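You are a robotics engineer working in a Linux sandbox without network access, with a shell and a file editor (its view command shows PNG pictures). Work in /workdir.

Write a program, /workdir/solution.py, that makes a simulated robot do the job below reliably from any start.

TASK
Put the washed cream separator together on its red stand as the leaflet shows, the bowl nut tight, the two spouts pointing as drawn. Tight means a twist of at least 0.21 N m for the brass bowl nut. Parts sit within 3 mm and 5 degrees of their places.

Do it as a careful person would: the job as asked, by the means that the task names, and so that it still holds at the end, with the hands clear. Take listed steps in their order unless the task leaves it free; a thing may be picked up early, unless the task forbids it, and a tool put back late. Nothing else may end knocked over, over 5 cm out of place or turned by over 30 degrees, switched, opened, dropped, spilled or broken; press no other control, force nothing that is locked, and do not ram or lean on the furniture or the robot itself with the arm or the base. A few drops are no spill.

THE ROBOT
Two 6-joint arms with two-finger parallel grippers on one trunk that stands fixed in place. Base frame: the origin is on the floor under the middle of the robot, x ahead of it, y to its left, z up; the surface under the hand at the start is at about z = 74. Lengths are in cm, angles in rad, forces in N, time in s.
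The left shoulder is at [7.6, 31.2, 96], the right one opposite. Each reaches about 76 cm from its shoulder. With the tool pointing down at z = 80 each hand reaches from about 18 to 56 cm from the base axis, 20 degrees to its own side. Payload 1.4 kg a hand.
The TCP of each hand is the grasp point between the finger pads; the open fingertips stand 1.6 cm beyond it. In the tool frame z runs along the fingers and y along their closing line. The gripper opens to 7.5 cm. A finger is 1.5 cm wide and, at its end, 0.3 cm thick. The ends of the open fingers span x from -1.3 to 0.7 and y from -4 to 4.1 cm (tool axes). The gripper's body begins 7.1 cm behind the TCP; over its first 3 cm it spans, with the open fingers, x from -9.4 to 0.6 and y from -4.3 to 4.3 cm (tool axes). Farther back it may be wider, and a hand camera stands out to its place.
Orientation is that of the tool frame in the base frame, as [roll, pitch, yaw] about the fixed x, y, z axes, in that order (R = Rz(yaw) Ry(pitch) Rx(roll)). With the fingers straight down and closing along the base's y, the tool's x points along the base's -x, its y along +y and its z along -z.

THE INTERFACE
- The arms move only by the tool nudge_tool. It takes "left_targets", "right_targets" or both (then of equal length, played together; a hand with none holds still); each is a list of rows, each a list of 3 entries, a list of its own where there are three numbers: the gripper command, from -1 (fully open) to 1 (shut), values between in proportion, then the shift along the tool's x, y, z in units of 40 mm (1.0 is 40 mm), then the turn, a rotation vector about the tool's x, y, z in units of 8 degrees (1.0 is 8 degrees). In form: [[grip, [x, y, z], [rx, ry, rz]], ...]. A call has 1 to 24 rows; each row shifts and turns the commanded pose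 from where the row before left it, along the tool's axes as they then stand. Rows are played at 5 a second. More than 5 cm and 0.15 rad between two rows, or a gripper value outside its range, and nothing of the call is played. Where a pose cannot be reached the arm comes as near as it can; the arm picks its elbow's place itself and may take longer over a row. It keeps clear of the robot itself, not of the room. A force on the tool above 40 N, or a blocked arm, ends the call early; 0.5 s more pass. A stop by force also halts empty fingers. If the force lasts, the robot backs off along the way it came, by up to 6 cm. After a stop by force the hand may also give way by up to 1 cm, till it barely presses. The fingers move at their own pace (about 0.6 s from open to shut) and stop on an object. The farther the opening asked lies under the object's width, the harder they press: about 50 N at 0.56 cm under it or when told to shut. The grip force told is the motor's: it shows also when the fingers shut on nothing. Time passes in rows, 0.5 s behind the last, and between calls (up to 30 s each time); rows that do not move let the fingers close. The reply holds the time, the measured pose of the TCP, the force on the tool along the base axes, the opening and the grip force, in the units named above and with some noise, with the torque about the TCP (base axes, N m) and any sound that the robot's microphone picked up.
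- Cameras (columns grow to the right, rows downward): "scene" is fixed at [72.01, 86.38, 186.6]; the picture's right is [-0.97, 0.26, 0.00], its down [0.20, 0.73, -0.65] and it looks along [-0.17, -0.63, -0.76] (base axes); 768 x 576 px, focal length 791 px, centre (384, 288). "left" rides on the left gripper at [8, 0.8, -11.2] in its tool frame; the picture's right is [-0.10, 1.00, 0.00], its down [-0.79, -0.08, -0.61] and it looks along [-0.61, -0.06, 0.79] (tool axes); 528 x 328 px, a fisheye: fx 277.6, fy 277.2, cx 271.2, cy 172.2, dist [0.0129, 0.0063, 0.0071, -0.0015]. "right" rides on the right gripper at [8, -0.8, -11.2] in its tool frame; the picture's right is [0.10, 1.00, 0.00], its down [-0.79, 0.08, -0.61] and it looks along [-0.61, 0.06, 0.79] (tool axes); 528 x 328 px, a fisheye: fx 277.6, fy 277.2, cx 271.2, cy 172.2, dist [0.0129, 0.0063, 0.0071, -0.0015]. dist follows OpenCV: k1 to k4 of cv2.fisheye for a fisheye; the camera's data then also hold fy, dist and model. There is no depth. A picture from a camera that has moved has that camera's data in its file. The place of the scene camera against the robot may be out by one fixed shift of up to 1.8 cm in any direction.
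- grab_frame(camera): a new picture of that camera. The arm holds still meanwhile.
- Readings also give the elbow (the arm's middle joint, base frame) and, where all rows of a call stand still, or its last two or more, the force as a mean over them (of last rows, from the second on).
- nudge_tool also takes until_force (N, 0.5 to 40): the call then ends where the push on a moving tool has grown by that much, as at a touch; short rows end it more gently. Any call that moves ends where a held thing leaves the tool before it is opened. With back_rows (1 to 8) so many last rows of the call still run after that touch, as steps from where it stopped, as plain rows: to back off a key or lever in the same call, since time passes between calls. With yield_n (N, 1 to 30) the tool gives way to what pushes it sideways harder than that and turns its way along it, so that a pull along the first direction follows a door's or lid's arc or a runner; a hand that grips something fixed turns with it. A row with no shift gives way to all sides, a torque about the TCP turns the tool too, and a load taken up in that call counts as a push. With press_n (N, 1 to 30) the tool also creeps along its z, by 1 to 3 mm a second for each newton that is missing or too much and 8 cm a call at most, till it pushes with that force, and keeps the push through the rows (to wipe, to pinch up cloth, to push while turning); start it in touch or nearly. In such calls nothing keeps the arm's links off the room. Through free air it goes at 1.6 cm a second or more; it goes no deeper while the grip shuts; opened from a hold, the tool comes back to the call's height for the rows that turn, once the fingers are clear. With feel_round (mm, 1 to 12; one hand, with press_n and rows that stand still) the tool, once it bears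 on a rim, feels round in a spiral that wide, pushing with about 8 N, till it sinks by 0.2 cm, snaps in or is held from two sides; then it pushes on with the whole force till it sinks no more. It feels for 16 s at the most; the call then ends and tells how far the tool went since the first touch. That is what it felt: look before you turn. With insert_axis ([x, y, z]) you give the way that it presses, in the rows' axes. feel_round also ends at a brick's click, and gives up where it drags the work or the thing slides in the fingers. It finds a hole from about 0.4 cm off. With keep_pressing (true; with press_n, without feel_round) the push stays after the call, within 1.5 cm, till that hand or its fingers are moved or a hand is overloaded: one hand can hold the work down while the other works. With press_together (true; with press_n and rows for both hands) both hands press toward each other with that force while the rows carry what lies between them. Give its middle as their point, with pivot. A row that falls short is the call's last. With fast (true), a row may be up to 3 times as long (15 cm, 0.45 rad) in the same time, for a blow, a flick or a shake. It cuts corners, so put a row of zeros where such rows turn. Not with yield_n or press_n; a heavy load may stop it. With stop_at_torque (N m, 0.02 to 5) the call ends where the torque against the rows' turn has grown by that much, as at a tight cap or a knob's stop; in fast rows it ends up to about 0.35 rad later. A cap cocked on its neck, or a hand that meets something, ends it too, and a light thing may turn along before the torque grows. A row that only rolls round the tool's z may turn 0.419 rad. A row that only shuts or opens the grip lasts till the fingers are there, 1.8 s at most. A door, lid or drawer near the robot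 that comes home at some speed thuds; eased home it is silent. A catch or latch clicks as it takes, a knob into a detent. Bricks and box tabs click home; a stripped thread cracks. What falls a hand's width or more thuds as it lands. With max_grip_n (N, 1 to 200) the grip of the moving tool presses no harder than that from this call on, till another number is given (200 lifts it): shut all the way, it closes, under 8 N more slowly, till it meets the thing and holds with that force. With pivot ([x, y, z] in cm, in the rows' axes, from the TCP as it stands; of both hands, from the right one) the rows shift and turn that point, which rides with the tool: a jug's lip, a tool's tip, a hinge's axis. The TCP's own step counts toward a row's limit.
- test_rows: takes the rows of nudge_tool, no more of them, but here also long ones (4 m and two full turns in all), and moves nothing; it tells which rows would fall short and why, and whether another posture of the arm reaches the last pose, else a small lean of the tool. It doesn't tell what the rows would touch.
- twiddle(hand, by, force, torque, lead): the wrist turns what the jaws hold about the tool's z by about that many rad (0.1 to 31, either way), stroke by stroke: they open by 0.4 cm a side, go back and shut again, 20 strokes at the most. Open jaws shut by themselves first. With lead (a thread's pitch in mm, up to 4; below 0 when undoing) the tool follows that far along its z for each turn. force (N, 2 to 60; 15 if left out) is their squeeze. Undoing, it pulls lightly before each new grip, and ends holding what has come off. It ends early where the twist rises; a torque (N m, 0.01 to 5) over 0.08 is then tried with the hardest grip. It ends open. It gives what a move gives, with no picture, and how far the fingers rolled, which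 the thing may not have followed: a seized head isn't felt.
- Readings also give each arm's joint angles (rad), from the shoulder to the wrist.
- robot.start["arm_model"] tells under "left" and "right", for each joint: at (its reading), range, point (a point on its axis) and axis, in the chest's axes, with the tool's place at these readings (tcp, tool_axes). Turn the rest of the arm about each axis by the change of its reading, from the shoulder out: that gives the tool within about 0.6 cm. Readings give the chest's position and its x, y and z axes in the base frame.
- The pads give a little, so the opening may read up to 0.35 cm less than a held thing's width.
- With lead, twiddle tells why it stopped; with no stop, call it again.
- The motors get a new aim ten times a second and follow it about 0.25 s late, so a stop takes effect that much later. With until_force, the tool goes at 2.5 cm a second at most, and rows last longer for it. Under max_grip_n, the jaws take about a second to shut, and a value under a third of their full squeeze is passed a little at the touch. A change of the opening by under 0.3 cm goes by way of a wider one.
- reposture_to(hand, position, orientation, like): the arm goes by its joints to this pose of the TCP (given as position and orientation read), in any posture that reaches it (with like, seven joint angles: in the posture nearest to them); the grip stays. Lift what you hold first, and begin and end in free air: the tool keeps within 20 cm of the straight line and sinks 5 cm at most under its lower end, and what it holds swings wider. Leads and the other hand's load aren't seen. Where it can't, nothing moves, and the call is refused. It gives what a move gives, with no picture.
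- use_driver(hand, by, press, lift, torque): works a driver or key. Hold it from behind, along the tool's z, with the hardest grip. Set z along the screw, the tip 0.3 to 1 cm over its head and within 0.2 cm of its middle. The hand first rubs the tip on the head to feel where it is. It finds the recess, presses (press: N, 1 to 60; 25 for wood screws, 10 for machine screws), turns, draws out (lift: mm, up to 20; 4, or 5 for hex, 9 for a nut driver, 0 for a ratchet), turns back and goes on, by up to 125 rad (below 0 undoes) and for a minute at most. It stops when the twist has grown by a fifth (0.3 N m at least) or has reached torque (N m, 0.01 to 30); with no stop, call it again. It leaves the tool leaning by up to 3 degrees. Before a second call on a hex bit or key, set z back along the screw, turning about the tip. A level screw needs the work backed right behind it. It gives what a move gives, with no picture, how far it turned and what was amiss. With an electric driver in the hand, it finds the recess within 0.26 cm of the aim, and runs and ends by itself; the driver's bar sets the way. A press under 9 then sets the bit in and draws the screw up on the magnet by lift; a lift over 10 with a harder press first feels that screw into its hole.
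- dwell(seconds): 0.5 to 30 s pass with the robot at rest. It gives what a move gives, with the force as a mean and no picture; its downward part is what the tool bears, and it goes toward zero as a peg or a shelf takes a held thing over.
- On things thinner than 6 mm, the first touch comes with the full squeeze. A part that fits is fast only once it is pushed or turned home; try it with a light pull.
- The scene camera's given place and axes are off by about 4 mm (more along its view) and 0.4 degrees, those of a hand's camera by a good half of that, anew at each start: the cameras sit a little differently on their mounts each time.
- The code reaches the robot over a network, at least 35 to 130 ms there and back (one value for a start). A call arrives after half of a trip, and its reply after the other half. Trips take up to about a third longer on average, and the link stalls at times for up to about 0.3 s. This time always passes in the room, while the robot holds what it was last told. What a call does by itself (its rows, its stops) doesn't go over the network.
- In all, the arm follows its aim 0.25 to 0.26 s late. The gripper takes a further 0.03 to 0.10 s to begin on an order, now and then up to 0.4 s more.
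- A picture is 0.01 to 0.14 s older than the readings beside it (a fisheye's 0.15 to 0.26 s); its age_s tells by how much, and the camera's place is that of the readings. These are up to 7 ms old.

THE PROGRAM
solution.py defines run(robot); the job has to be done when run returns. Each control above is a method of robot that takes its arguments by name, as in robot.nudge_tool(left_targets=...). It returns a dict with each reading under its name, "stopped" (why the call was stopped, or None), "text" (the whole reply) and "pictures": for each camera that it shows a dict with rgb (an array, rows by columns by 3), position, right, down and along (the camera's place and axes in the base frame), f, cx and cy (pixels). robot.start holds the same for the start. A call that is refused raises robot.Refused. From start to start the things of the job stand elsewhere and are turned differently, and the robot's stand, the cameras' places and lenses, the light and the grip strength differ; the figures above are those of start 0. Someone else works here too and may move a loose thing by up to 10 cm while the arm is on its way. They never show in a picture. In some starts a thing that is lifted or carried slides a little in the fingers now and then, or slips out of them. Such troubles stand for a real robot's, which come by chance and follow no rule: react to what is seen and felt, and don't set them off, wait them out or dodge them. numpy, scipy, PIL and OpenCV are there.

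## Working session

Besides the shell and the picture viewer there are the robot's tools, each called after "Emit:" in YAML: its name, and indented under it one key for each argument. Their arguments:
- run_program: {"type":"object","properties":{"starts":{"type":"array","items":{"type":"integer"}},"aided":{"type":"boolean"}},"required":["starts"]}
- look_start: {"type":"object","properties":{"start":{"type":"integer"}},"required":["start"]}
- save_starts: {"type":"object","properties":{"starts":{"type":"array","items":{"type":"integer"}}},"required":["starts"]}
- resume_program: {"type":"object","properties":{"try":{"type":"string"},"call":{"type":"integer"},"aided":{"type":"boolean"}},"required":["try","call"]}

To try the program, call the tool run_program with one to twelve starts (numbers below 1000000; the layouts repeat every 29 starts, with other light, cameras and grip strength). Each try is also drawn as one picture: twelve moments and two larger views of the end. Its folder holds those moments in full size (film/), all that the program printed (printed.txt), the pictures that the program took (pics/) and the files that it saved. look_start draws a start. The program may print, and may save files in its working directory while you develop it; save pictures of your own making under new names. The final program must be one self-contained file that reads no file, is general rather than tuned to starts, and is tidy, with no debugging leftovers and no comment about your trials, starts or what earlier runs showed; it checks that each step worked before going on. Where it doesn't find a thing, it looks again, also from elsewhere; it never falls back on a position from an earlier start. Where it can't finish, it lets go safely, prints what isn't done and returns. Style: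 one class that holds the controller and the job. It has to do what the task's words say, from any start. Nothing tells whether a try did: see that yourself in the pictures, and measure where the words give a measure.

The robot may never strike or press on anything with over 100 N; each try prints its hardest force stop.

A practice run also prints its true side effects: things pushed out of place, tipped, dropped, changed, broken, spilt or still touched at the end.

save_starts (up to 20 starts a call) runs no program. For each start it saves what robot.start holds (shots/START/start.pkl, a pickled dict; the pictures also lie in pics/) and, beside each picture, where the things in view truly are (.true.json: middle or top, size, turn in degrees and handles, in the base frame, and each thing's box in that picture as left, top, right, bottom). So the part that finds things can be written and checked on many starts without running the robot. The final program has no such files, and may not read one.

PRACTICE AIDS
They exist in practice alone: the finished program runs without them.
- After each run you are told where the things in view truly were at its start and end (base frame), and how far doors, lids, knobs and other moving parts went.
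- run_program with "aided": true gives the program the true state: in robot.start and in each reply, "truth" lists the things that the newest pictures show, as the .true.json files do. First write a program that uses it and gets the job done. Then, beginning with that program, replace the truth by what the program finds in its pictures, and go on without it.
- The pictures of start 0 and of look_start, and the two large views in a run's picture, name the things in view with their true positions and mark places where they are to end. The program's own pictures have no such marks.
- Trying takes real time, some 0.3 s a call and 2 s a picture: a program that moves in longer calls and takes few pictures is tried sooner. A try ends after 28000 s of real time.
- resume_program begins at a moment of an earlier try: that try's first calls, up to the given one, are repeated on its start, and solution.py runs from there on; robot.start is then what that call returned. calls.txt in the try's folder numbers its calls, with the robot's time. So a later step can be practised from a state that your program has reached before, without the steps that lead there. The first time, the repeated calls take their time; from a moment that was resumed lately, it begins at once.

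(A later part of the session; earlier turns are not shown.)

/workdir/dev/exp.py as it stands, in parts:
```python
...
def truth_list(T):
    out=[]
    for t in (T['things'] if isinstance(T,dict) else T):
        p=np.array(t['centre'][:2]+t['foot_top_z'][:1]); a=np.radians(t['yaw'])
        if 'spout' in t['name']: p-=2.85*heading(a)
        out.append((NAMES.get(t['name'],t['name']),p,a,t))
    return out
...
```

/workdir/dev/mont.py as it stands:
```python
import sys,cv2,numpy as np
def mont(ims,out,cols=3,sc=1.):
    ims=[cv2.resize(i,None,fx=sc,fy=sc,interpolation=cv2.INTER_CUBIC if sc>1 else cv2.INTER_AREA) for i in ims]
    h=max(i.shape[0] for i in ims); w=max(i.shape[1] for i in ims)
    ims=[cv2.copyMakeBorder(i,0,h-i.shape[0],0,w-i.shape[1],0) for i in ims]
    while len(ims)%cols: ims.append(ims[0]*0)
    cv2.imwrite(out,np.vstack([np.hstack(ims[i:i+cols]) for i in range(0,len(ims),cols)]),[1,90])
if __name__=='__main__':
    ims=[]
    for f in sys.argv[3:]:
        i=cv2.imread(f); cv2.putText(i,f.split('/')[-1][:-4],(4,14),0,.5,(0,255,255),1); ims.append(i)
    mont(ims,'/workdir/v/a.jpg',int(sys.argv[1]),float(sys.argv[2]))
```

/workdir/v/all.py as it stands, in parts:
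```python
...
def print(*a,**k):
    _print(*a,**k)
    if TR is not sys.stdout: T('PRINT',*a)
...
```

```bash
cd /workdir; cat src/f_motion.py src/g_job.py
```

```text
    # ------------------------------------------------------------ moving

    def play(self, hand, rows, **guards):
        """Plays rows; True if all of them ran."""
        arm = self.arms[hand]
        for first in range(0, len(rows), 24):
            try:
                self.readings = self.robot.nudge_tool(**{hand + "_targets": rows[first:first + 24]}, **guards)
            except self.robot.Refused as refusal:
                raise Unfinished(f"a move was refused ({refusal})") from refusal
            short = any(words in self.readings["text"] for words in ("out of reach", "would meet"))
            if self.readings["stopped"] or short:
                arm.aim, arm.lead = self.reading(hand), np.zeros(6)
                if arm.held and "left the tool" in self.readings["text"]:
                    raise Mishap(f"the {arm.held.kind} has slipped out of the fingers")
                return False
        return True

    def move(self, hand, *legs, pace=3.0, rest=1, lead="none", **guards):
        """Takes the tool along these legs at pace cm a row; a single pose is reached in a straight line.

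        The soft arm trails its command. lead says how far the command is to stay ahead of it:
        "none", "same" as in the last move, or "now" for as far as it is at present.
        """
        arm = self.arms[hand]
        start, rows = self.tool(hand, arm.aim), []
        if lead != "same":
            arm.lead = step_between(self.tool(hand), start) * (lead == "now")
        for leg in legs:
            path = line(start, stepped(leg, arm.lead)) if leg.ndim == 2 else stepped(leg, arm.lead)
            steps = step_between(path[:-1], path[1:])
            offsets = joints_for(hand, path)[0] - self.joints(hand, path)[0]
            # The arm's error follows a change of posture slowly, so such a change gets more rows.
            effort = np.max([np.abs(np.diff(offsets, axis=0)).max(1) / 0.016,
                             np.linalg.norm(steps[:, :3], axis=1) / pace,
                             np.linalg.norm(steps[:, 3:], axis=1) / 0.12 + 1e-4], 0)
            effort = np.r_[0, np.cumsum(effort)]
            marks = np.interp(np.linspace(0, effort[-1], int(effort[-1] + 2))[1:], effort, np.arange(len(path)))
            index = np.minimum(marks.astype(int), len(steps) - 1)
            poses = stepped(path[index], (marks - index)[:, None] * steps[index])
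            for aim in arm_chain(hand, self.joints(hand, poses)[0])[0]:
                row = step_between(np.eye(4), inverse(arm.aim) @ aim)
                parts = int(max(np.linalg.norm(row[:3]) / 4.8, np.linalg.norm(row[3:]) / 0.145)) + 1
                for aim in stepped(arm.aim, np.linspace(0, 1, parts + 1)[1:, None] * step_between(arm.aim, aim)):
                    row = step_between(np.eye(4), inverse(arm.aim) @ aim)
                    rows.append([arm.grip, (row[:3] / 4).tolist(), (row[3:] / (8 * DEG)).tolist()])
                    arm.aim = aim
            start = path[-1]
        return self.play(hand, rows + [[arm.grip, [0, 0, 0], [0, 0, 0]]] * rest, **guards)

    def miss(self, hand, goal):
        return step_between(self.tool(hand), goal)

    def settle(self, hand, goal, tolerance=0.07, rounds=4):
        """Corrects the tool's pose until it is this close to the goal, unless that makes it worse."""
        before = np.inf
        for _ in range(rounds):
            miss = np.linalg.norm(self.miss(hand, goal) * [1, 1, 0.5, 4, 4, 2])
            if miss < tolerance or miss > 1.5 * before + 0.3:
                return
            self.move(hand, goal, pace=0.5, lead="now")
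            before = miss

    def push(self, hand, shift, **guards):
        """Shifts the command by a little, wherever the tool is."""
        arm = self.arms[hand]
        row = [arm.grip, (shift @ arm.aim[:3, :3] / 12).tolist(), [0, 0, 0]]
        arm.aim = pose(shift) @ arm.aim
        self.play(hand, [row] * 3, **guards)

    def travel(self, hand, goal, rest=2):
        """Takes the tool round all known obstacles to the goal."""
        route = self.route(hand, self.tool(hand, self.arms[hand].aim), goal)
        if not self.move(hand, *route.legs, rest=rest):
            raise Mishap(f"the {hand} arm stopped on its way")

    def open_to(self, hand, width):
        self.arms[hand].grip = float(np.clip(1 - width / 3.75, -1, 1))
        self.play(hand, [[self.arms[hand].grip, [0, 0, 0], [0, 0, 0]]])

    def shut(self, hand, force):
        self.arms[hand].grip = 1.0
        self.play(hand, [[1.0, [0, 0, 0], [0, 0, 0]]] * 2, max_grip_n=force)

    def around(self, hand, swing, reach, height, tilt):
        """A tool pose in the arm's own plane; swing counts outward from straight ahead."""
        place = arm_base(hand) * [1, 1, 0] + reach * heading(swing * SIDE[hand]) + height * UP
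        return pose(place, tool_axes(swing * SIDE[hand], tilt))

    def park(self, hand):
        goal = self.around(hand, 65 * DEG, 26, 100, 8 * DEG)
        if np.linalg.norm(self.miss(hand, goal)[:3]) > 4:
            self.arms[hand].grip = -1.0
            self.travel(hand, goal)

    # ------------------------------------------------------------ picking up

    def pick(self, plan):
        """Takes a part as planned and lifts it clear."""
        hand, thing, way, arm = plan.hand, plan.thing, plan.way, self.arms[plan.hand]
        clear, yaw = thing.shape.height - way.floor, thing.yaw

        def grasp(height=0.0):
            return pose(self.place(thing) + height * UP, spin(plan.bearing * UP)) @ plan.approach

        self.park(OTHER[hand])
        arm.grip = 1 - way.opening / 3.75
        for _ in range(3):
            self.travel(hand, grasp(clear + 2), rest=3)
            view = self.look(hand)
            if not (seen(view, thing) or thing.fitted):
                self.find_again(view, thing)
                raise Mishap(f"the {thing.kind} is not where it was")
            if abs(wrap(thing.yaw - yaw)) > 8 * DEG:
                raise Mishap(f"the {thing.kind} points another way than it seemed")
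            if np.linalg.norm(self.miss(hand, grasp(clear + 2))[:3]) < 1.2:
                break
        self.move(hand, grasp(clear + 0.4), pace=0.8, lead="now")
        self.settle(hand, grasp(clear + 0.4), tolerance=0.15)
        arrived = self.move(hand, grasp(), pace=0.6, lead="now", until_force=16)
        if arrived:
            self.settle(hand, grasp(), tolerance=0.12, rounds=2)
            self.shut(hand, way.force)
        if not arrived or abs(self.width(hand) - way.width) > 0.5:
            self.open_to(hand, way.opening)
            self.move(hand, grasp(clear + 2), pace=1)
            self.spread[thing.slot, thing.slot] += np.diag([0.6, 0.6, 0.1]) ** 2
            raise Mishap(f"the fingers missed the {thing.kind}")
        lift = lift_for(thing)
        if not thing.fitted:
            thing.home = self.place(thing).copy()
        self.take_up(hand, thing, way, inverse(plan.grip) @ pose(axes=spin((thing.yaw - plan.bearing) * UP)))
        self.move(hand, raised(self.tool(hand), lift), pace=0.8, rest=3, lead="now")
        self.check_hold(hand)
        if not way.wall and self.thing_pose(thing)[2, 3] < (self.tool(hand) @ arm.grasp)[2, 3] - 1:
            raise Mishap(f"the {thing.kind} has slid down in the fingers")

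    def take_up(self, hand, thing, way, grasp):
        """Notes that the hand now holds this thing, about like this."""
        arm = self.arms[hand]
        arm.held, arm.way, arm.grasp = thing, way, grasp
        self.fade(hand, SLIDE, 0, SLIDE_SPREAD)
        self.assume(thing, None)
        thing.yaw_doubt += 8 * DEG

    def holds(self, hand):
        """Measures how the part lies in the fingers, large ones also from afar; False if it is gone."""
        arm = self.arms[hand]
        if self.width(hand) < arm.way.width - 1:
            return False
        sightings = [seen(self.look(hand), arm.held)]
        if arm.way.wall or not sightings[0]:
            sightings.append(seen(self.look("scene"), arm.held))
        arm.hold_seen = any(sightings)
        return arm.hold_seen or not arm.way.wall

    def check_hold(self, hand):
        if not self.holds(hand):
            raise Mishap(f"the {self.arms[hand].held.kind} has slipped out of the fingers")

    # ------------------------------------------------------------ putting down

    def lower(self, hand, target, aside):
        """Lowers the held part onto its target, passing each narrow place with care; True if it got there."""
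        arm = self.arms[hand]
        yaw, floor = self.best_yaw(hand, target)[0], target.seat + target.drop

        def goal(height, offset=np.zeros(3)):
            place = np.r_[self.centre(target)[:2] + aside, TABLE + height] + offset
            return pose(place, spin(yaw * UP)) @ inverse(self.hold(hand))

        for _ in range(3):
            self.travel(hand, goal(target.gates[0] + 2), rest=3)
            self.check_hold(hand)
            if np.linalg.norm(self.miss(hand, goal(target.gates[0] + 2)) * [1, 1, 0.7, 6, 6, 6]) < 1.3:
                break
        if target.carrier and not arm.hold_seen:
            raise Mishap(f"it cannot be seen how the {target.kind} lies in the fingers")
        for gate in target.gates:
            self.move(hand, goal(gate + 0.5), pace=0.5, rest=3, lead="now", until_force=18)
            if gate == target.gates[0]:
                self.check_hold(hand)
            self.settle(hand, goal(gate + 0.35))
        if self.move(hand, goal(floor + 0.3), pace=0.4, lead="now", until_force=18):
            self.move(hand, goal(floor - 0.1), pace=0.3, rest=3, lead="now", until_force=18)
        if target.snug:
            turns = np.linspace(0, 6 * np.pi, 37)
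            spiral = 0.22 * np.sin(turns / 6)[:, None] * heading(turns)
            self.move(hand, goal(floor - 0.1, spiral), pace=0.12, rest=3, lead="same", until_force=18)
        self.check_hold(hand)
        frame = self.thing_pose(arm.held)
        return frame[2, 3] < TABLE + floor + 0.3 and lean(frame) < 8 * DEG

    def let_go(self, hand, target):
        """Opens the fingers, and takes the part to stand at its target."""
        arm = self.arms[hand]
        thing = arm.held
        thing.yaw, thing.yaw_doubt = azimuth(self.thing_pose(thing)[:3, 0]), thing.yaw_doubt + 2 * DEG
        self.open_to(hand, arm.way.opening)
        arm.held = None
        self.assume(thing, target)

    def misfit(self, cameras, thing):
        """How far from its seat a part is seen, with 1 as the most that will do; None if it is not seen."""
        seat, stand = thing.fitted.seat, self.named("stand")[0]
        self.set_place(thing, self.place(thing), (0.15, 0.15, 0.3), stand)
        thing.wobble = 4 * DEG
        views = [self.look(camera, [thing]) for camera in cameras]
        leans = [lean(view.fits[thing.slot.start].pose) for view in views if seen(view, thing)]
        offset = self.place(thing) - self.place(stand)
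        thing.wobble = 0.0
        return max(min(leans) / (3 * DEG), (offset[2] - seat) / 0.3, np.hypot(*offset[:2]) / 0.45) if leans else None

    def put(self, hand, target):
        """Brings the held part to its target and lets go; where it is caught, it tries a little to each side."""
        arm = self.arms[hand]
        thing = arm.held
        for tries, aside in enumerate(((0, 0), (0, 0), (0.15, 0), (-0.15, 0), (0, 0.15), (0, -0.15))):
            if self.lower(hand, target, aside):
                self.let_go(hand, target)
                misfit = thing.fitted and self.misfit([hand, "scene"] if arm.way.wall else [hand], thing)
                if (misfit or 0) < 1 + 0.2 * tries:
                    return self.withdraw(hand, thing, target)
                self.shut(hand, arm.way.force)
                self.take_up(hand, thing, arm.way, self.hold(hand))
            rise = TABLE + target.gates[0] + 2 - self.thing_pose(thing)[2, 3]
            self.move(hand, raised(self.tool(hand), rise), pace=0.8)
        raise Mishap(f"the {thing.kind} does not go in")

    def withdraw(self, hand, thing, target):
        """Raises the open hand clear of the part that it has put down."""
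        self.assume(thing, target)
        top = TABLE + max(target.gates[0], target.seat + thing.shape.height)
        tips = transform(self.tool(hand), FINGERTIP)[0, 2]
        self.move(hand, raised(self.tool(hand), top + 1.5 - tips), pace=1, rest=3, lead="now")

    def set_down(self, hand, step):
        """Puts the held part out of the hand: back on its rest, or on a free spot of the table."""
        thing = self.arms[hand].held
        spots = [] if thing.kind in RESTS else self.free_spots(thing)
        targets = [self.target(step, spot) for spot in spots or [thing.home]]
        self.put(hand, min(targets, key=lambda target: self.best_yaw(hand, target)[1]))

    def recover(self, step):
        """Frees the hands after a mishap, and looks for a part that has been lost."""
        for hand in HANDS:
            thing = self.arms[hand].held
            if thing and self.holds(hand):
                self.set_down(hand, step)
            elif thing:
                last, target = self.thing_pose(thing)[:3, 3], self.target(step)
                self.let_go(hand, target)
                self.move(hand, raised(self.tool(hand), 3), pace=1)
                if level_gap(last, self.centre(target)) < 2:
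                    misfit = self.misfit([self.approach(self.place(thing))], thing)
                    if misfit is not None and misfit < 1.3:
                        return
                self.forget(thing)
                self.look_near(np.r_[last[:2], TABLE])

    # ------------------------------------------------------------ the bowl nut

    def steady_bowl(self, hand, base, hold):
        """Grips the bowl by the flange of its base, so that it cannot spin on the stand."""
        def grasp(back=0.0):
            return pose(self.place(base)) @ hold @ pose(-back * UP)

        self.arms[hand].grip = -1.0
        self.travel(hand, grasp(6), rest=3)
        self.look(hand)
        self.move(hand, grasp(3.5), pace=0.8, rest=3, lead="now")
        self.look(hand)
        self.settle(hand, grasp(3.5), tolerance=0.1)
        if self.move(hand, grasp(), pace=0.6, lead="now", until_force=18):
            self.settle(hand, grasp(), tolerance=0.15, rounds=1)
        self.shut(hand, FLANGE_GRIP.force)
        if abs(self.width(hand) - FLANGE_GRIP.width) > 0.6:
            raise Mishap("the fingers missed the bowl's flange")
        self.push(hand, -0.5 * UP, until_force=15)

    def screw(self, plan, base, nut):
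        """Turns the nut stroke by stroke until it is down and has taken the twist twice running."""
        hand, way, stops = plan.hand, GRIPS["nut"][0], 0

        def home():
            return self.place(base)[2] - base.fitted.seat + NUT_HOME

        def on_nut(shares, height=0.0):
            """The tool along a stroke, which also brings the nut over the middle of the base."""
            shares = np.asarray(shares, float)[..., None]
            place = self.place(nut) + shares * (self.place(base) - self.place(nut)) * [1, 1, 0] + height * UP
            return pose(place, spin((plan.start - shares * plan.stroke) * UP)) @ plan.grip

        self.arms[hand].grip = 1 - way.opening / 3.75
        self.travel(hand, on_nut(0, 3), rest=3)
        self.look(hand)
        self.move(hand, on_nut(0), pace=0.6, lead="now", until_force=18)
        for _ in range(int(11 * 2 * np.pi / plan.stroke)):
            self.settle(hand, on_nut(0), tolerance=0.12, rounds=2)
            self.shut(hand, 200)
            if abs(self.width(hand) - way.width) > 0.5:
                raise Mishap("the fingers missed the nut")
            self.move(hand, on_nut(np.linspace(0, 1, 13), -0.2), rest=2, lead="now", stop_at_torque=NUT_TWIST)
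            twisted = "torque" in (self.readings["stopped"] or "")
            done = wrap(plan.start - bearing_of(self.tool(hand))) / plan.stroke
            self.open_to(hand, way.opening)
            height = max(self.place(nut)[2] - NUT_PITCH * done * plan.stroke / (2 * np.pi), home())
            self.set_place(nut, np.r_[self.place(base)[:2], height], (0.2, 0.2, 0.03), base)
            self.move(hand, on_nut(np.linspace(done, 0, 13)), rest=3)
            self.look(hand)
            stops = stops + 1 if twisted and self.place(nut)[2] < home() + 0.4 else 0
            if stops == 2:
                return
        raise Mishap("the nut does not come tight")

    def tighten(self):
        """Screws the nut down with one hand while the other steadies the bowl."""
        bowl = base, _, _, nut = [self.named(kind)[0] for kind in ("base", "ring", "hood", "nut")]
        for _ in range(3):
            plan = self.plan_turning(base, nut)
            turner, steadier = plan.hand, OTHER[plan.hand]
            self.park(turner)
            try:
                self.steady_bowl(steadier, base, plan.hold)
                for thing in bowl:
                    thing.wobble = 2 * DEG
                return self.screw(plan, base, nut)
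            except Mishap as mishap:
                print(f"Trying again: {mishap}.")
            finally:
                self.open_to(turner, 6)
                self.move(turner, raised(self.tool(turner), 3), pace=1)
                self.park(turner)
                self.push(steadier, 0.5 * UP)
                self.open_to(steadier, 7.5)
                self.move(steadier, self.tool(steadier) @ pose(-6 * UP), pace=0.8, lead="now")
                for thing in bowl:
                    thing.wobble = 0.0
        raise Unfinished("the bowl nut could not be tightened")

    # ------------------------------------------------------------ the job

    def carry(self, plan, target):
        if plan.cost > IMPOSSIBLE:
            raise Mishap(f"no hand can reach the {target.kind}")
        try:
            self.pick(plan)
        except Mishap:
            self.failures.append(plan)
            raise
        self.put(plan.hand, target)

    def fetch_early(self):
        """Moves the parts to a better place that the growing separator would bar the way to."""
        later = self.imagined()
        for step in LEAFLET:
            for thing in later.waiting(step.kind)[:1]:
                cost = later.plan(thing, later.target(step)).cost
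                spots = self.free_spots(self.same(thing)) if cost > AWKWARD else []
                relay = self.plan_relay(self.same(thing), step, later, spots)
                if relay.cost < cost - 1:
                    try:
                        self.carry(relay.plan, relay.target)
                    except Mishap as mishap:
                        print(f"Left for later: {mishap}.")
                        self.recover(step)
                later.assume(thing, later.target(step))

    def pointing_error(self, thing):
        """How far a fitted part's pipe is from the way that the leaflet shows."""
        if thing.fitted.turn is None:
            return 0.0
        stand = self.named("stand")[0]
        for marked in (stand, thing):
            for lookout in range(3):
                if marked.yaw_doubt > DEG:
                    self.look(self.approach(self.place(marked) + 4 * UP, 10 + 5 * lookout))
        if max(stand.yaw_doubt, thing.yaw_doubt) > 20 * DEG:
            raise Unfinished(f"it cannot be seen which way the {thing.kind} has to point")
        return abs(wrap(thing.yaw - stand.yaw - thing.fitted.turn))

    def fit(self, step):
        """Carries out one step of the leaflet, and again as long as the result is not right."""
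        for tries in range(9):
            try:
                self.recover(step)
                placed = [thing for thing in self.things if thing.fitted == step]
                if placed and self.pointing_error(placed[0]) < (1.8 + 0.3 * tries) * DEG:
                    return
                thing, target = (placed or self.loose(step.kind))[0], self.target(step)
                plan = self.plan(thing, target)
                spots = self.free_spots(thing) if plan.cost > AWKWARD and not placed else []
                relay = self.plan_relay(thing, step, self, spots)
                if relay.cost < plan.cost - 1:
                    plan, target = relay.plan, relay.target
                self.carry(plan, target)
            except Mishap as mishap:
                print(f"Trying again: {mishap}.")
        raise Unfinished(f"the {step.kind} could not be fitted")

    def stand_down(self, step):
        """Puts down what is still held and takes both hands clear."""
        for action in (partial(self.recover, step), *(partial(self.park, hand) for hand in HANDS)):
            try:
                action()
            except (Mishap, Unfinished) as trouble:
                print(f"While clearing away: {trouble}.")

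    def run(self):
        steps = list(LEAFLET)
        try:
            self.survey()
            self.fetch_early()
            while steps:
                self.fit(steps[0])
                if steps[0].kind == "nut":
                    self.tighten()
                steps.pop(0)
            print("The cream separator is put together.")
        except (Mishap, Unfinished) as trouble:
            print(f"Stopped: {trouble}. Not done: {', '.join(step.kind for step in steps)}.")
        self.stand_down((steps or LEAFLET)[0])
```

```bash
cd /workdir; ls runs | tail -20; cat dev/k4.py; cat dev/k5.py; cat dev/ov.py; cat dev/nut.py
```

```text
021_start7
022_start12
022_start26
022_start5
022_start7
023_start18
023_start26
023_start5
023_start6
024_start18
024_start26
024_start5
024_start6
025_start0
025_start10
025_start12
025_start18
025_start28
025_start35
025_start6
def curve(A,h,sign,n):
    arm=A.arms[h]; P=A.place(A.named('nut')[0]).copy(); A.shut(h,200); T0=A.tool(h,arm.aim); b0=bearing_of(A.tool(h)); o=[]
    for k in range(n+1):
        A.play(h,[[1.,[0,0,0],[0,0,0]]]) if k==0 else Assembler.move(A,h,turned_about(T0,P,sign*k*3*DEG),rest=3)
        r=A.readings; o.append('%.0f:%.2f/%.2f'%(wrap(bearing_of(A.tool(h))-b0)/DEG,r[h+'_ft_torque'][2],r[OTHER[h]+'_ft_torque'][2]))
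    T('CURVE',sign,*o); A.open_to(h,4.4); A.look(h)
def screw(s,plan,base,nut):
    Assembler.screw(s,plan,base,nut); h=plan.hand
    curve(s,h,-1,14); curve(s,h,1,14); curve(s,h,-1,4)
Exp.screw=screw
def job(A):
    A.survey(); A.ckpt('survey')
    for k in (0,1,10,11): A.fit(LEAFLET[k])
    A.tighten(); A.park('left'); A.park('right'); A.look('scene')
def job2(A):
    A.survey(); A.ckpt('survey'); A.fetch_early()
    for step in LEAFLET[12:]: A.fit(step)
    A.park('left'); A.park('right'); A.look('scene')
job1=job
def job(A):
    p=np.round(A.readings['right_position'][0],2)
    (job1 if any(abs(p-x)<.05 for x in NUTS) else job2)(A)
NUTS=[29.44, 28.47, 29.7]
def job(A): A.run()
from lib import *
# ov.py run cols scale call...   (overlay after look; negative call = raw)
ims=[]
for i in map(int,sys.argv[4:]):
    A,c=at_view(sys.argv[1],abs(i)); v=A.look(c); sc=float(sys.argv[3])
    im=overlay(A,v,sc) if i>0 else cv2.resize(bright(v.rgb,.7),None,fx=sc,fy=sc,interpolation=cv2.INTER_CUBIC)
    cv2.putText(im,str(abs(i)),(4,16),0,.6,(0,255,255),1); ims.append(im)
mont(ims,'/workdir/v/a.jpg',int(sys.argv[2]))
import sys,re
for run in sys.argv[1:]:
    L=open(f'/workdir/runs/{run}/trace.txt').read().split('TURNPLAN',1)[1].split('\n'); print(run); o=''
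    for l in L:
        if ' shut ' in l: o=l.split()[0]+' w'+re.search(r' w([\d.]+) g([\d.]+)',l)[1]+' g'+re.search(r' w([\d.]+) g([\d.]+)',l)[2]; nxt=True
        elif ' screw ' in l and o and nxt: m=re.search(r'F(\(.*?\)) Tz(\S+) w(\S+) g\S+ (.*)',l); o+=f' | F{m[1]} Tz{m[2]} w{m[3]} '+re.sub(r'.*row (\d+).*?: the (\w+).*',r'STOP\1 \2',m[4])[:30]; nxt=False
        elif 'LOOK' in l and o:
            m=re.search(r'nut\((.*?)\)(.*)',l); print(o,'|',m[1].split()[2],m[2][:70].replace('base','b')); o=''
        elif 'PRINT' in l or 'TURNPLAN' in l: print(l[:100])
```

```bash
cd /workdir; sed -i "s/        p=np.array(t\['centre'\]\[:2\]+t\['foot_top_z'\]\[:1\]); a=np.radians(t\['yaw'\])/        if 'foot_top_z' not in t or 'yaw' not in t or 'centre' not in t: continue\n&/" dev/exp.py; sed -n 5,13p dev/exp.py; grep CURVE runs/025_start6/trace.txt runs/025_start35/trace.txt; python dev/nut.py 025_start6 | tail -12;  python dev/nut.py 025_start35 | tail -12
```

```text
def truth_list(T):
    out=[]
    for t in (T['things'] if isinstance(T,dict) else T):
        if 'foot_top_z' not in t or 'yaw' not in t or 'centre' not in t: continue
        p=np.array(t['centre'][:2]+t['foot_top_z'][:1]); a=np.radians(t['yaw'])
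        if 'spout' in t['name']: p-=2.85*heading(a)
        out.append((NAMES.get(t['name'],t['name']),p,a,t))
    return out
TR=open('trace.txt','w',buffering=1)
runs/025_start6/trace.txt:CURVE -1 0:-0.13/0.05 -1:0.21/-0.12 -4:0.29/-0.19 -6:0.36/-0.36 -9:0.64/-0.57 -13:0.74/-0.64 -15:0.60/-0.57 -19:0.58/-0.49 -21:0.61/-0.58 -25:0.43/-0.39 -28:0.49/-0.39 -30:0.38/-0.30 -34:0.33/-0.24 -37:0.43/-0.34 -39:0.56/-0.45
runs/025_start6/trace.txt:CURVE 1 0:0.11/-0.12 2:-0.18/0.08 5:-0.39/0.35 7:-0.48/0.44 10:-0.44/0.41 13:-0.51/0.41 16:-0.42/0.37 19:-0.51/0.43 22:-0.35/0.35 25:-0.41/0.36 28:-0.39/0.25 32:-0.29/0.25 35:-0.17/0.14 38:-0.16/0.09 41:-0.14/0.12
runs/025_start6/trace.txt:CURVE -1 0:-0.10/0.08 -2:0.13/-0.02 -5:0.09/-0.01 -8:0.14/-0.06 -11:0.15/-0.11
runs/025_start35/trace.txt:CURVE -1 0:-0.08/-0.02 -1:0.19/-0.09 -4:0.21/-0.24 -7:0.34/-0.29 -11:0.24/-0.12 -14:0.24/-0.18 -16:0.28/-0.20 -19:0.41/-0.35 -22:0.86/-0.69 -24:0.83/-0.68 -28:0.76/-0.69 -31:0.71/-0.60 -34:0.64/-0.59 -37:0.51/-0.39 -40:0.44/-0.38
runs/025_start35/trace.txt:CURVE 1 0:-0.01/0.01 0:-0.32/0.23 3:-0.33/0.20 6:-0.29/0.21 9:-0.26/0.14 12:-0.19/0.17 15:-0.22/0.14 18:-0.13/0.08 21:-0.14/0.08 25:-0.07/0.03 28:-0.14/0.03 31:-0.12/0.02 34:-0.07/0.02 37:-0.12/0.02 40:-0.08/0.03
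runs/025_start35/trace.txt:CURVE -1 0:-0.06/0.04 -2:0.04/0.04 -6:0.13/0.03 -9:0.15/-0.02 -11:0.11/0.02
313 w2.85 g53.9 | F(-6 -6 4) Tz0.12/-0.09 w2.85  | 89.18  b(58.1 8.2 81.6) t3 y44.0
319 w2.85 g53.8 | F(-4 -3 1) Tz0.12/-0.08 w2.8  | 89.18  b(58.1 8.1 81.6) t3 y44.0
326 w2.83 g53.9 | F(-10 -6 4) Tz0.11/-0.1 w2.83  | 89.18  b(58.1 8.2 81.6) t4 y44.0
332 w2.83 g54.3 | F(-1 0 1) Tz0.08/-0.04 w2.81  | 89.18  b(58.1 8.1 81.6) t3 y44.0
338 w2.85 g53.9 | F(-0 1 -1) Tz0.12/-0.02 w2.82  | 89.21  b(58.1 8.1 81.7) t3 y44.0
344 w2.84 g53.9 | F(2 1 -1) Tz0.12/-0.07 w2.81  | 89.18  b(58.1 8.1 81.7) t2 y44.0
351 w2.84 g53.7 | F(-2 -0 -2) Tz-0.09/0.05 w2.84 STOP6 torque | 89.17  b(58.0 8.0 81.7) t1 y44.0
357 w2.82 g53.9 | F(-10 -3 0) Tz-0.13/0.04 w2.82 STOP2 torque | 89.17  b(58.0 8.1 81.7) t1 y44.0
362 w2.83 g53.6 | 89.20  b(57.9 8.0 81.7) t2 y43.0
380 w2.82 g53.7 | 89.20  b(58.0 8.0 81.8) t1 y44.0
398 w2.82 g54.5 | 89.20  b(57.9 7.9 81.7) t1 y44.0
PRINT calls 415 real 1662 cpu 160
329 w3.29 g54.4 | F(-1 -1 0) Tz0.09/-0.01 w3.29  | 89.17  b(58.3 8.1 81.6) t4 y44.0
335 w2.83 g54.2 | F(-4 -3 4) Tz0.09/-0.09 w2.82  | 89.17  b(58.3 8.1 81.6) t4 y44.0
342 w3.25 g53.9 | F(1 1 0) Tz0.1/-0.07 w3.25  | 89.19  b(58.2 8.0 81.6) t3 y44.0
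349 w2.82 g53.7 | F(-8 -6 4) Tz0.08/-0.09 w2.84  | 89.19  b(58.3 8.1 81.6) t4 y44.0
356 w3.23 g54.1 | F(3 1 0) Tz0.18/-0.07 w2.88  | 89.19  b(58.2 8.0 81.7) t3 y44.0
362 w2.9 g54.3 | F(-5 -4 2) Tz0.1/-0.03 w2.9  | 89.19  b(58.2 8.0 81.6) t3 y44.0
369 w2.89 g54.2 | F(-5 -3 -1) Tz-0.15/0.05 w2.89 STOP6 torque | 89.18  b(58.2 7.9 81.7) t2 y44.0
375 w2.87 g54.0 | F(-9 -3 -0) Tz-0.11/0.03 w2.86 STOP2 torque | 89.19  b(58.1 8.0 81.7) t1 y44.0
380 w2.88 g53.7 | 89.20  b(58.0 7.9 81.8) t1 y43.0
398 w2.86 g53.8 | 89.20  b(58.1 8.0 81.7) t1 y44.0
416 w2.87 g53.5 | 89.20  b(58.1 7.9 81.8) t1 y44.0
PRINT calls 433 real 1734 cpu 172
```

```bash
cd /workdir; cut -c1-230 runs/025_start28/trace.txt | awk '/STEP/{f=1} f' | head -90
```

```text
STEP base t 62
PLAN base left cost 0.05 tilt 50 askew 4 floor 2.2 (-0.3 -0.0 3.6) 2.8s
    route risk 0.37 legs 2 top 99 3.4s
23   l travel (68.4 14.2 86.2) miss (0.21 -0.04 -0.21) (0.2 -0.1 -0.4) F(-3 1 2) Tz0.05/0.0 w3.99 g0.0 
24 LOOK left ok 6 lost [] True 0.50 base(68.82 14.18 74.03) TRUE(0.18 -0.38 -0.03) tilt0
25   l pick (68.5 14.2 84.6) miss (-0.02 0.06 -0.09) (-0.2 0.0 0.1) F(2 -1 1) Tz-0.01/-0.01 w3.99 g0.2 
26   l pick (68.5 14.2 77.6) miss (-0.07 0.03 0.09) (-0.2 -0.2 0.1) F(-5 2 2) Tz0.05/-0.02 w3.99 g0.1 
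27   l shut F(-2 0 1) Tz-0.02/0.0 w1.11 g27.7 
28   l pick (68.7 14.2 80.1) miss (0.39 -0.19 0.82) (-0.2 -0.9 -0.1) F(-0 0 -3) Tz0.01/0.01 w1.12 g27.8 
29 LOOK left ok 2 lost ['stand0.24', 'silver disc0.07', 'silver disc0.16', 'hood0.20'] True 0.55 base(68.62 14.27 75.58) lean0.9 TRUE(-0.02 -0.37 -0.18) tilt1
    route risk 0.54 legs 3 top 91 11.8s
30   l travel (57.6 3.3 88.4) miss (0.27 -0.33 0.11) (-0.4 -0.9 -0.2) F(2 -1 0) Tz0.02/-0.03 w1.12 g28.1 
31 LOOK left ok 6 lost [] True 0.45 base(57.42 3.61 84.80) lean1.4 TRUE(0.18 -0.31 -0.20) tilt1
32   l lower (57.7 3.3 86.9) miss (0.06 0.16 0.06) (0.1 -0.1 0.1) F(2 0 0) Tz0.0/-0.02 w1.12 g28.0 
33 LOOK left ok 6 lost [] True 0.48 base(57.96 3.14 83.24) lean0.2 TRUE(0.14 -0.24 -0.14) tilt0
34   l lower (57.7 3.3 85.7) miss (-0.12 0.10 -0.47) (0.2 0.5 0.0) F(-1 2 4) Tz-0.03/-0.02 w1.12 g28.2 
35   l lower (57.7 3.3 85.3) miss (-0.31 0.19 -0.20) (0.3 0.9 0.0) F(-2 2 6) Tz-0.01/0.02 w1.13 g28.7 
36 LOOK left ok 6 lost [] True 0.51 base(57.87 3.22 82.11) lean7.8 TRUE(0.73 -0.52 -0.81) tilt8
37   l put (58.1 3.1 88.3) miss (0.29 -0.15 0.36) (-0.3 -0.7 0.0) F(1 -1 -3) Tz0.03/-0.02 w1.13 g28.7 
    route risk 0.46 legs 1 top 88 1.5s
38   l travel (57.8 3.3 88.3) miss (0.32 -0.21 0.55) (-0.6 -1.5 -0.0) F(5 -3 -2) Tz0.04/-0.01 w1.13 g29.2 
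39 LOOK left ok 6 lost [] True 0.44 base(57.51 3.44 84.09) lean2.3 TRUE(0.29 -0.34 -0.39) tilt2
40   l lower (57.8 3.3 86.8) miss (-0.02 0.13 -0.44) (0.1 0.4 0.1) F(-0 0 1) Tz-0.01/-0.02 w1.13 g29.1 
41 LOOK left ok 7 lost [] True 0.43 base(58.16 3.01 83.83) lean0.6 TRUE(0.04 -0.21 -0.13) tilt0
42   l settle (57.8 3.3 86.6) miss (0.01 -0.00 0.12) (0.1 0.0 -0.0) F(-3 1 -1) Tz0.02/0.01 w1.13 g28.8 
43   l lower (57.8 3.3 85.6) miss (-0.15 0.09 -0.47) (0.3 0.6 -0.1) F(-3 2 4) Tz-0.02/-0.02 w1.13 g29.3 
44   l lower (57.8 3.3 85.2) miss (-0.41 0.19 -0.71) (0.8 1.6 0.1) F(-3 1 7) Tz-0.05/0.02 w1.14 g29.5 
45 LOOK left ok 6 lost [] True 0.38 base(57.96 3.20 82.69) lean6.3 TRUE(0.64 -0.50 -0.79) tilt7
46   l put (58.2 3.1 88.2) miss (0.16 -0.13 0.47) (-0.4 -0.7 -0.2) F(3 -1 -3) Tz-0.02/0.01 w1.14 g29.6 
    route risk 0.46 legs 1 top 88 1.1s
47   l travel (58.1 3.2 88.2) miss (0.25 -0.09 0.64) (-0.6 -1.7 0.1) F(4 -3 -2) Tz-0.03/-0.01 w1.14 g30.0 
48 LOOK left ok 6 lost [] True 0.43 base(57.79 3.32 83.93) lean2.8 TRUE(0.31 -0.42 -0.43) tilt3
49   l lower (58.1 3.2 86.7) miss (0.03 0.04 -0.26) (0.2 0.6 0.1) F(1 0 1) Tz-0.03/0.0 w1.14 g29.1 
50 LOOK left ok 5 lost ['silver disc0.11'] True 0.36 base(58.25 3.05 83.56) lean0.1 TRUE(0.15 -0.35 -0.06) tilt0
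51   l settle (58.0 3.2 86.6) miss (0.02 -0.02 -0.07) (-0.1 -0.2 -0.3) F(-1 -0 1) Tz0.02/0.04 w1.14 g29.7 
52   l lower (58.0 3.2 85.5) miss (-0.40 0.18 -0.69) (0.7 1.6 -0.1) F(-3 2 3) Tz0.04/-0.01 w1.14 g30.3 
53   l lower (58.0 3.2 85.1) miss (-0.35 0.25 -1.03) (0.9 2.0 0.0) F(-0 0 4) Tz0.02/-0.05 w1.14 g29.6 
54 LOOK left ok 5 lost ['silver disc0.11'] True 0.54 base(57.96 3.17 80.60) lean3.3 TRUE(0.74 -0.67 2.00) tilt3
55   l open F(-3 1 2) Tz0.0/-0.03 w4.02 g0.0 
56 LOOK left ok 4 lost ['silver disc0.10', 'base0.21'] False 0.21 base(58.07 3.12 81.80) TRUE(12.53 -9.02 -9.50) tilt106
MISFIT base None (0.00 0.00 0.01) lean ()
57   l withdraw (58.1 3.1 93.1) miss (0.14 -0.19 0.65) (-0.4 -0.8 0.0) F(1 -1 -3) Tz0.01/0.0 w4.02 g0.0 
CK 0 57
STEP ring t 185
PLAN ring right cost 0.07 tilt 45 askew -3 floor 0.1 (-0.8 -0.0 1.5) 3.7s
    route risk 0.37 legs 2 top 100 4.3s
59   l travel (17.0 53.6 100.0) miss (-0.14 0.10 -0.06) (0.2 0.4 0.1) F(-2 -2 -3) Tz0.04/-0.04 w7.5 g0.1 
    route risk 0.31 legs 2 top 100 1.3s
61   r travel (41.0 3.0 79.4) miss (0.16 0.03 0.03) (-0.1 -0.2 0.2) F(-2 -2 2) Tz-0.03/0.03 w7.49 g0.0 
62 LOOK right ok 10 lost [] True 0.43 ring(41.47 3.43 75.39) TRUE(0.13 -0.13 0.01) tilt0
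63   r pick (40.9 2.9 77.8) miss (-0.11 -0.06 -0.04) (0.3 -0.1 0.0) F(-1 -0 2) Tz-0.02/-0.01 w7.49 g0.0 
64   r pick (40.9 2.9 76.9) miss (0.05 0.04 0.00) (0.3 -0.1 0.0) F(-0 0 3) Tz-0.01/-0.01 w7.49 g0.0 
65   r shut F(0 0 1) Tz-0.01/0.02 w6.55 g12.6 
66   r pick (40.9 2.9 79.4) miss (-0.00 -0.10 0.14) (-0.0 0.0 -0.1) F(1 -0 -3) Tz0.06/0.01 w6.55 g13.0 
67 LOOK right ok 10 lost [] True 0.55 ring(41.54 3.51 77.82) lean0.4 TRUE(0.16 -0.11 -0.02) tilt0
    route risk 0.10 legs 3 top 97 2.2s
68   r travel (57.4 2.6 93.9) miss (-0.18 -0.17 -0.18) (-0.1 0.5 0.1) F(-7 -4 -1) Tz-0.02/0.02 w6.55 g12.1 
69 LOOK right ok 8 lost ['base0.16', 'hood0.42'] True 0.55 ring(58.30 3.34 92.54) lean0.4 TRUE(0.20 -0.04 -0.14) tilt1
70   r lower (57.3 2.5 92.5) miss (0.31 0.26 0.47) (0.6 -0.6 0.2) F(6 4 0) Tz-0.04/0.01 w6.55 g12.8 
71 LOOK right ok 8 lost ['base0.16', 'hood0.32'] True 0.55 ring(57.33 2.58 90.47) lean0.9 TRUE(0.37 0.22 -0.17) tilt1
72   r settle (57.0 2.2 92.3) miss (-0.07 -0.07 -0.14) (-0.3 0.1 0.0) F(-4 -2 -1) Tz-0.01/0.02 w6.55 g13.0 
73   r settle (57.0 2.2 92.3) miss (-0.06 -0.07 -0.13) (-0.2 0.1 -0.2) F(-0 0 1) Tz-0.03/0.01 w6.55 g13.2 
74   r settle (57.0 2.2 92.3) miss (0.09 0.02 0.20) (0.0 -0.2 -0.1) F(4 4 1) Tz0.0/-0.01 w6.55 g12.8 
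75   r settle (57.0 2.2 92.3) miss (-0.11 -0.06 -0.28) (-0.3 0.2 -0.0) F(-3 -2 -1) Tz-0.01/0.01 w6.55 g13.0 
76   r lower (57.0 2.2 84.9) miss (-0.03 -0.03 -0.08) (-0.0 -0.1 -0.1) F(-0 -1 2) Tz0.0/0.01 w6.55 g13.1 
77   r settle (57.0 2.2 84.7) miss (0.04 0.00 -0.03) (0.0 -0.2 -0.1) F(1 0 2) Tz-0.03/0.03 w6.55 g13.2 
78   r lower (57.0 2.2 84.4) miss (0.05 0.03 0.01) (0.0 -0.2 -0.1) F(-1 0 2) Tz-0.01/0.03 w6.55 g12.9 
79   r lower (57.0 2.2 84.0) miss (0.03 -0.03 0.11) (0.4 0.2 0.2) F(-4 -3 1) Tz0.02/-0.01 w6.55 g13.4 
81   r lower (57.0 2.2 84.0) miss (-0.03 -0.04 0.26) (0.3 0.3 0.2) F(-1 -0 -1) Tz0.05/-0.01 w6.55 g12.6 
82 LOOK right ok 8 lost ['base0.28', 'hood0.16'] True 0.43 ring(57.68 2.61 82.31) lean0.7 TRUE(0.52 0.29 -0.01) tilt1
83   r open F(-0 -0 -1) Tz-0.02/0.02 w7.53 g0.0 
84 LOOK right ok 7 lost ['ring0.28', 'base0.18', 'hood0.14'] False 0.28 ring(57.66 2.74 82.60) TRUE(0.54 0.16 -1.60) tilt0
MISFIT ring None (0.00 0.00 0.00) lean ()
85   r withdraw (57.1 2.2 93.6) miss (-0.04 -0.02 0.09) (0.0 -0.0 0.0) F(0 1 -2) Tz-0.02/0.01 w7.53 g0.0 
CK 1 85
STEP hood t 249
PLAN hood right cost 0.48 tilt 65 askew 15 floor 5.2 (-0.9 -0.0 6.3) 1.5s
    route risk 0.16 legs 3 top 97 0.8s
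86   r travel (69.4 -0.6 83.1) miss (0.14 -0.14 -0.10) (0.1 -0.2 0.1) F(-8 -4 1) Tz0.03/-0.03 w5.58 g0.0 
87 LOOK right ok 1 lost ['stand0.28', 'yellow spout0.07', 'nut0.06', 'base0.25', 'hood0.24'] False 0.24 hood(70.02 -0.10 74.00) TRUE(0.88 0.70 -0.00) tilt0
88 LOOK scene ok 17 lost ['hood0.11'] False 0.11 hood(70.02 -0.10 74.00) TRUE(0.88 0.70 -0.00) tilt0
PRINT Trying again: the hood is not where it was.
    route risk 0.33 legs 3 top 101 4.1s
89   l travel (36.4 13.9 101.0) miss (0.18 0.03 -0.15) (0.2 -0.1 0.0) F(-3 1 -2) Tz0.03/-0.02 w7.5 g0.1 
90 LOOK left ok 12 lost [] None - hood(70.04 -0.10 74.00) TRUE(0.86 0.70 -0.00) tilt0
    route risk 0.00 legs 2 top 101 1.8s
91   l travel (19.0 4.7 101.0) miss (0.13 -0.03 -0.24) (0.2 -0.1 0.1) F(0 -0 1) Tz0.01/0.01 w7.5 g0.1 
92 LOOK left ok 8 lost ['ring0.23'] None - hood(70.05 -0.13 74.00) TRUE(0.85 0.73 -0.00) tilt0
    route risk 0.69 legs 2 top 101 3.4s
93   l travel (31.1 16.7 101.0) miss (-0.14 0.15 -0.30) (0.5 0.2 0.3) F(-3 2 -2) Tz0.0/-0.02 w7.5 g0.1 
```

```bash
cd /workdir; cat dev/lib.py; cat > dev/tr.py <<'E'
import sys,pickle,numpy as np
L=pickle.load(open(f'/workdir/runs/{sys.argv[1]}/log.pkl','rb'))
for i in map(int,sys.argv[3:]):
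    T=L[i][2].get('truth',[]); T=T['things'] if isinstance(T,dict) else T
    for t in T:
        if any(k in t['name'] for k in sys.argv[2].split(',')): print(i,{k:v for k,v in t.items() if k not in('box','size','handles')})
E
python dev/tr.py 025_start28 stand,base,spindle 24 31 33 36 41 45 50 54 56
```

```text
import pickle,json,glob,sys,time,os
sys.path.insert(0,'/workdir/dev')
from mont import mont
_s=''.join(open(f).read() for f in sorted(glob.glob('/workdir/src/[a-m]_*.py')))+open('/workdir/dev/exp.py').read().replace("open('trace.txt','w',buffering=1)","sys.stdout")
open('/workdir/v/all.py','w').write(_s)
exec(compile(_s,'/workdir/v/all.py','exec'))
def shot_truth(s):
    out=[]
    for f in glob.glob(f'/workdir/shots/{s}/pics/*.true.json'):
        for t in truth_list(json.load(open(f))['things']):
            if not any(o[0]==t[0] and np.linalg.norm(o[1]-t[1])<1 for o in out): out.append(t[:3])
    return out
def overlay(A,view,sc=2,gam=.7,things=None):
    im=cv2.resize((255*(view.rgb[...,::-1]/255.)**gam).astype(np.uint8),None,fx=sc,fy=sc,interpolation=cv2.INTER_CUBIC)
    for t in things or A.things:
        P,_=A.tracer(view,t)(A.thing_pose(t))
        for u in np.round((project(view,P)+.5)*sc-.5).astype(int): im[u[1],u[0]]=(255,0,255)
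    return im
def rundir(run): return glob.glob(f'/workdir/runs/{run}' if '_' in run else f'/workdir/runs/{run}*')[0]
_L={}
def getlog(run):
    if run not in _L: _L[run]=pickle.load(open(rundir(run)+'/log.pkl','rb'))
    return _L[run]
class Fake:
    n0=0; log=[0]; truth=[]; views=[]
    def __init__(s,r): s.r=r; s.truth=truth_list(r.get('truth',[]))
    def grab_frame(s,camera): return s.r
def at_view(run,i,cls=None):
    n,k,r,snap=getlog(run)[i]; return unsnap(snap,Fake(r),cls or Assembler),k['camera']
def replay_views(run):
    for i,(n,k,r,snap) in enumerate(getlog(run)):
        if n=='grab_frame' and snap: yield (i,*at_view(run,i))
def bright(im,g=.6): return (255*(im[...,::-1]/255.)**g).astype(np.uint8)
24 {'name': 'bowl base', 'centre': [69.0, 13.8, 78.4], 'yaw': -60.0, 'tilt': 0, 'foot_top_z': [74.0, 82.8]}
31 {'name': 'bowl base', 'centre': [57.6, 3.3, 89.1], 'yaw': -75.0, 'tilt': 1, 'foot_top_z': [84.6, 93.6]}
33 {'name': 'bowl base', 'centre': [58.1, 2.9, 87.5], 'yaw': -75.0, 'tilt': 0, 'foot_top_z': [83.1, 91.9]}
36 {'name': 'bowl base', 'centre': [58.6, 2.7, 86.4], 'yaw': -78.0, 'tilt': 8, 'foot_top_z': [81.3, 91.4]}
41 {'name': 'bowl base', 'centre': [58.2, 2.8, 88.1], 'yaw': -78.0, 'tilt': 0, 'foot_top_z': [83.7, 92.6]}
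45 {'name': 'bowl base', 'centre': [58.6, 2.7, 86.9], 'yaw': -80.0, 'tilt': 7, 'foot_top_z': [81.9, 91.9]}
50 {'name': 'bowl base', 'centre': [58.4, 2.7, 87.9], 'yaw': -80.0, 'tilt': 0, 'foot_top_z': [83.5, 92.3]}
54 {'name': 'bowl base', 'centre': [58.7, 2.5, 87.3], 'yaw': -80.0, 'tilt': 3, 'foot_top_z': [82.6, 91.9]}
56 {'name': 'bowl base', 'centre': [70.6, -5.9, 78.1], 'yaw': -116.0, 'tilt': 106, 'foot_top_z': [72.3, 83.9]}
```

```bash
cd /workdir/dev; python ov.py 025_start28 2 1.6 33 36 50 54
```

```text
(no output)
```

View /workdir/v/a.jpg

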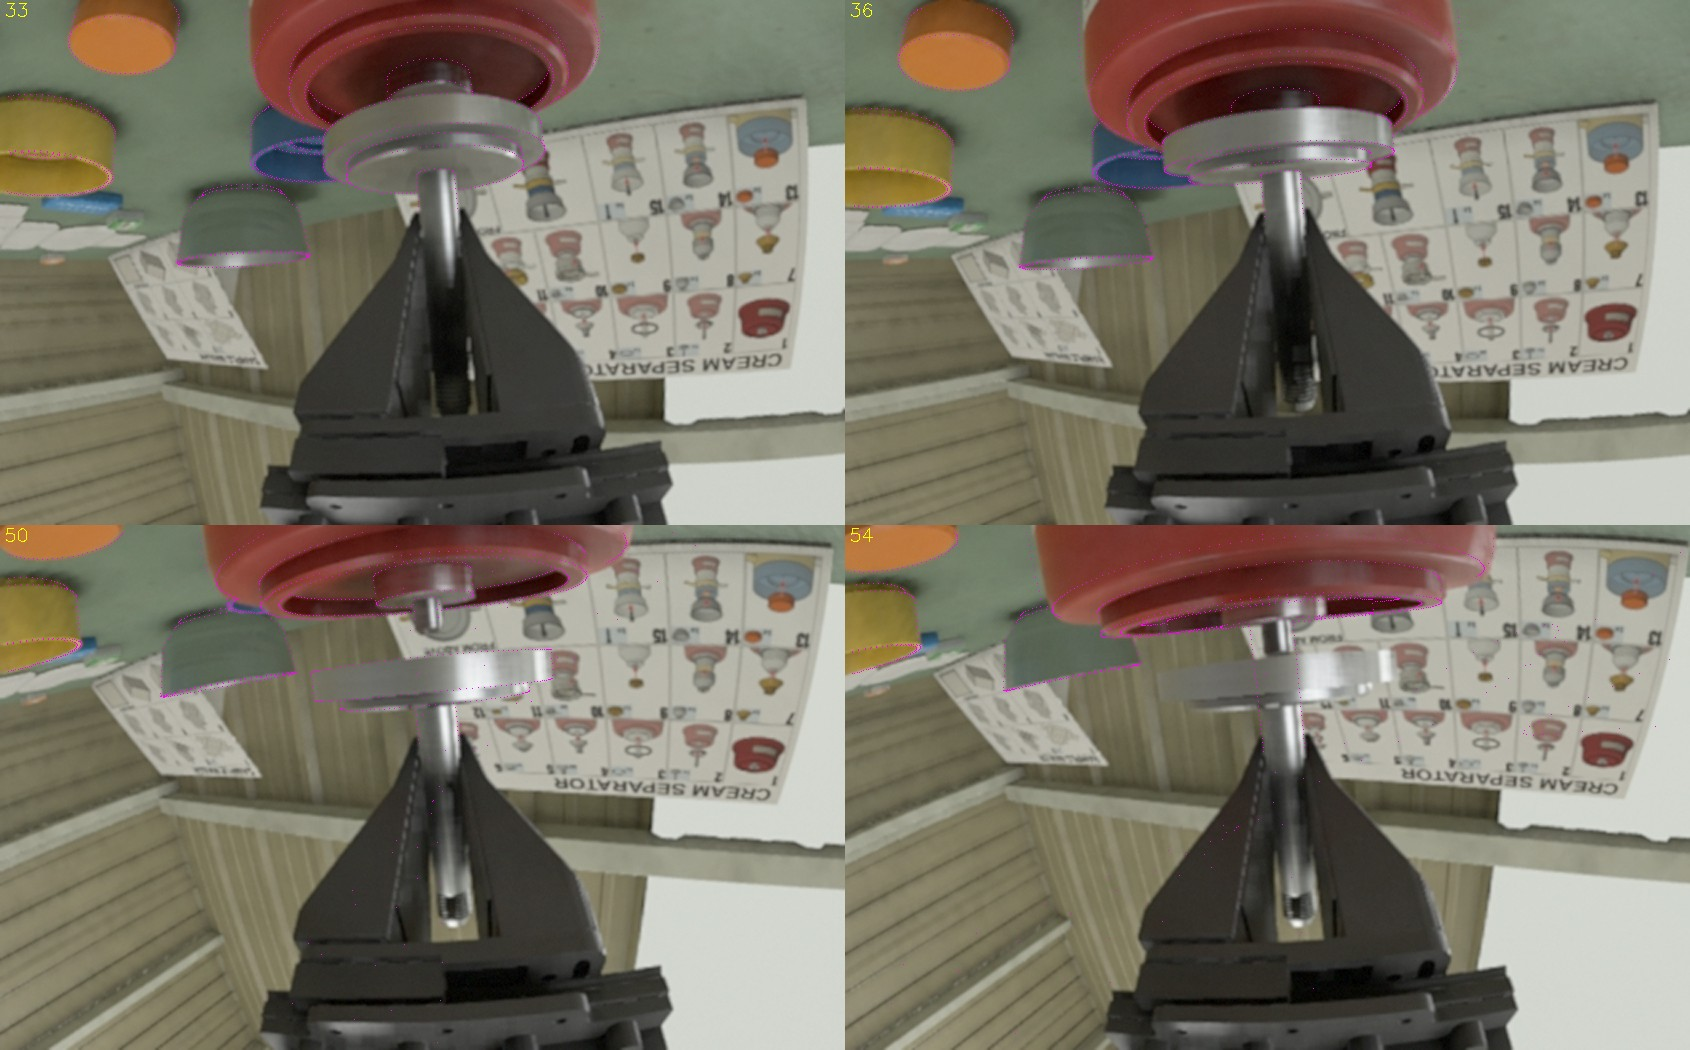

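```bash
cd /workdir; python - <<'E'
import json,glob,pickle
for f in glob.glob('shots/28/pics/*.true.json')[:1]:
    T=json.load(open(f)); print([ (t['name'],t.get('centre')) for t in T['things']]); print([k for k in T])
L=pickle.load(open('runs/025_start28/log.pkl','rb'))
T=L[0][2]['truth']; print(type(T)); print([t for t in T if 'foot_top_z' not in t][:5])
E
ls runs/025_start28; grep -n -i "stand\|spindle" runs/025_start28/printed.txt | head
```

```text
[('bowl base', [69.0, 13.8, 78.4]), ('black sealing ring', [41.6, 3.3, 75.6]), ('disc holder', [38.3, -6.5, 76.3]), ('silver disc', [41.5, 39.2, 77.7]), ('silver disc', [41.7, 30.8, 77.7]), ('silver disc', [42.1, 14.0, 77.7]), ('silver disc', [49.9, 39.4, 77.7]), ('silver disc', [50.1, 31.0, 77.7]), ('silver disc', [50.3, 22.6, 77.7]), ('brass disc', [41.9, 22.4, 78.2]), ('bowl hood', [70.4, 0.2, 77.0]), ('white milk spout', [72.6, 32.9, 77.3]), ('yellow cream spout', [49.8, -26.0, 76.0]), ('blue float chamber', [70.8, -12.9, 75.8]), ('orange float', [52.6, -9.7, 75.0]), ('milk tank', [80.4, -36.3, 78.2])]
['time_s', 'things']
<class 'list'>
[]
calls.txt
ck_0_57.pkl
ck_10_203.pkl
ck_11_226.pkl
ck_1_85.pkl
ck_survey_21.pkl
film
film.png
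log.pkl
pics
printed.txt
solution.py
trace.txt
```

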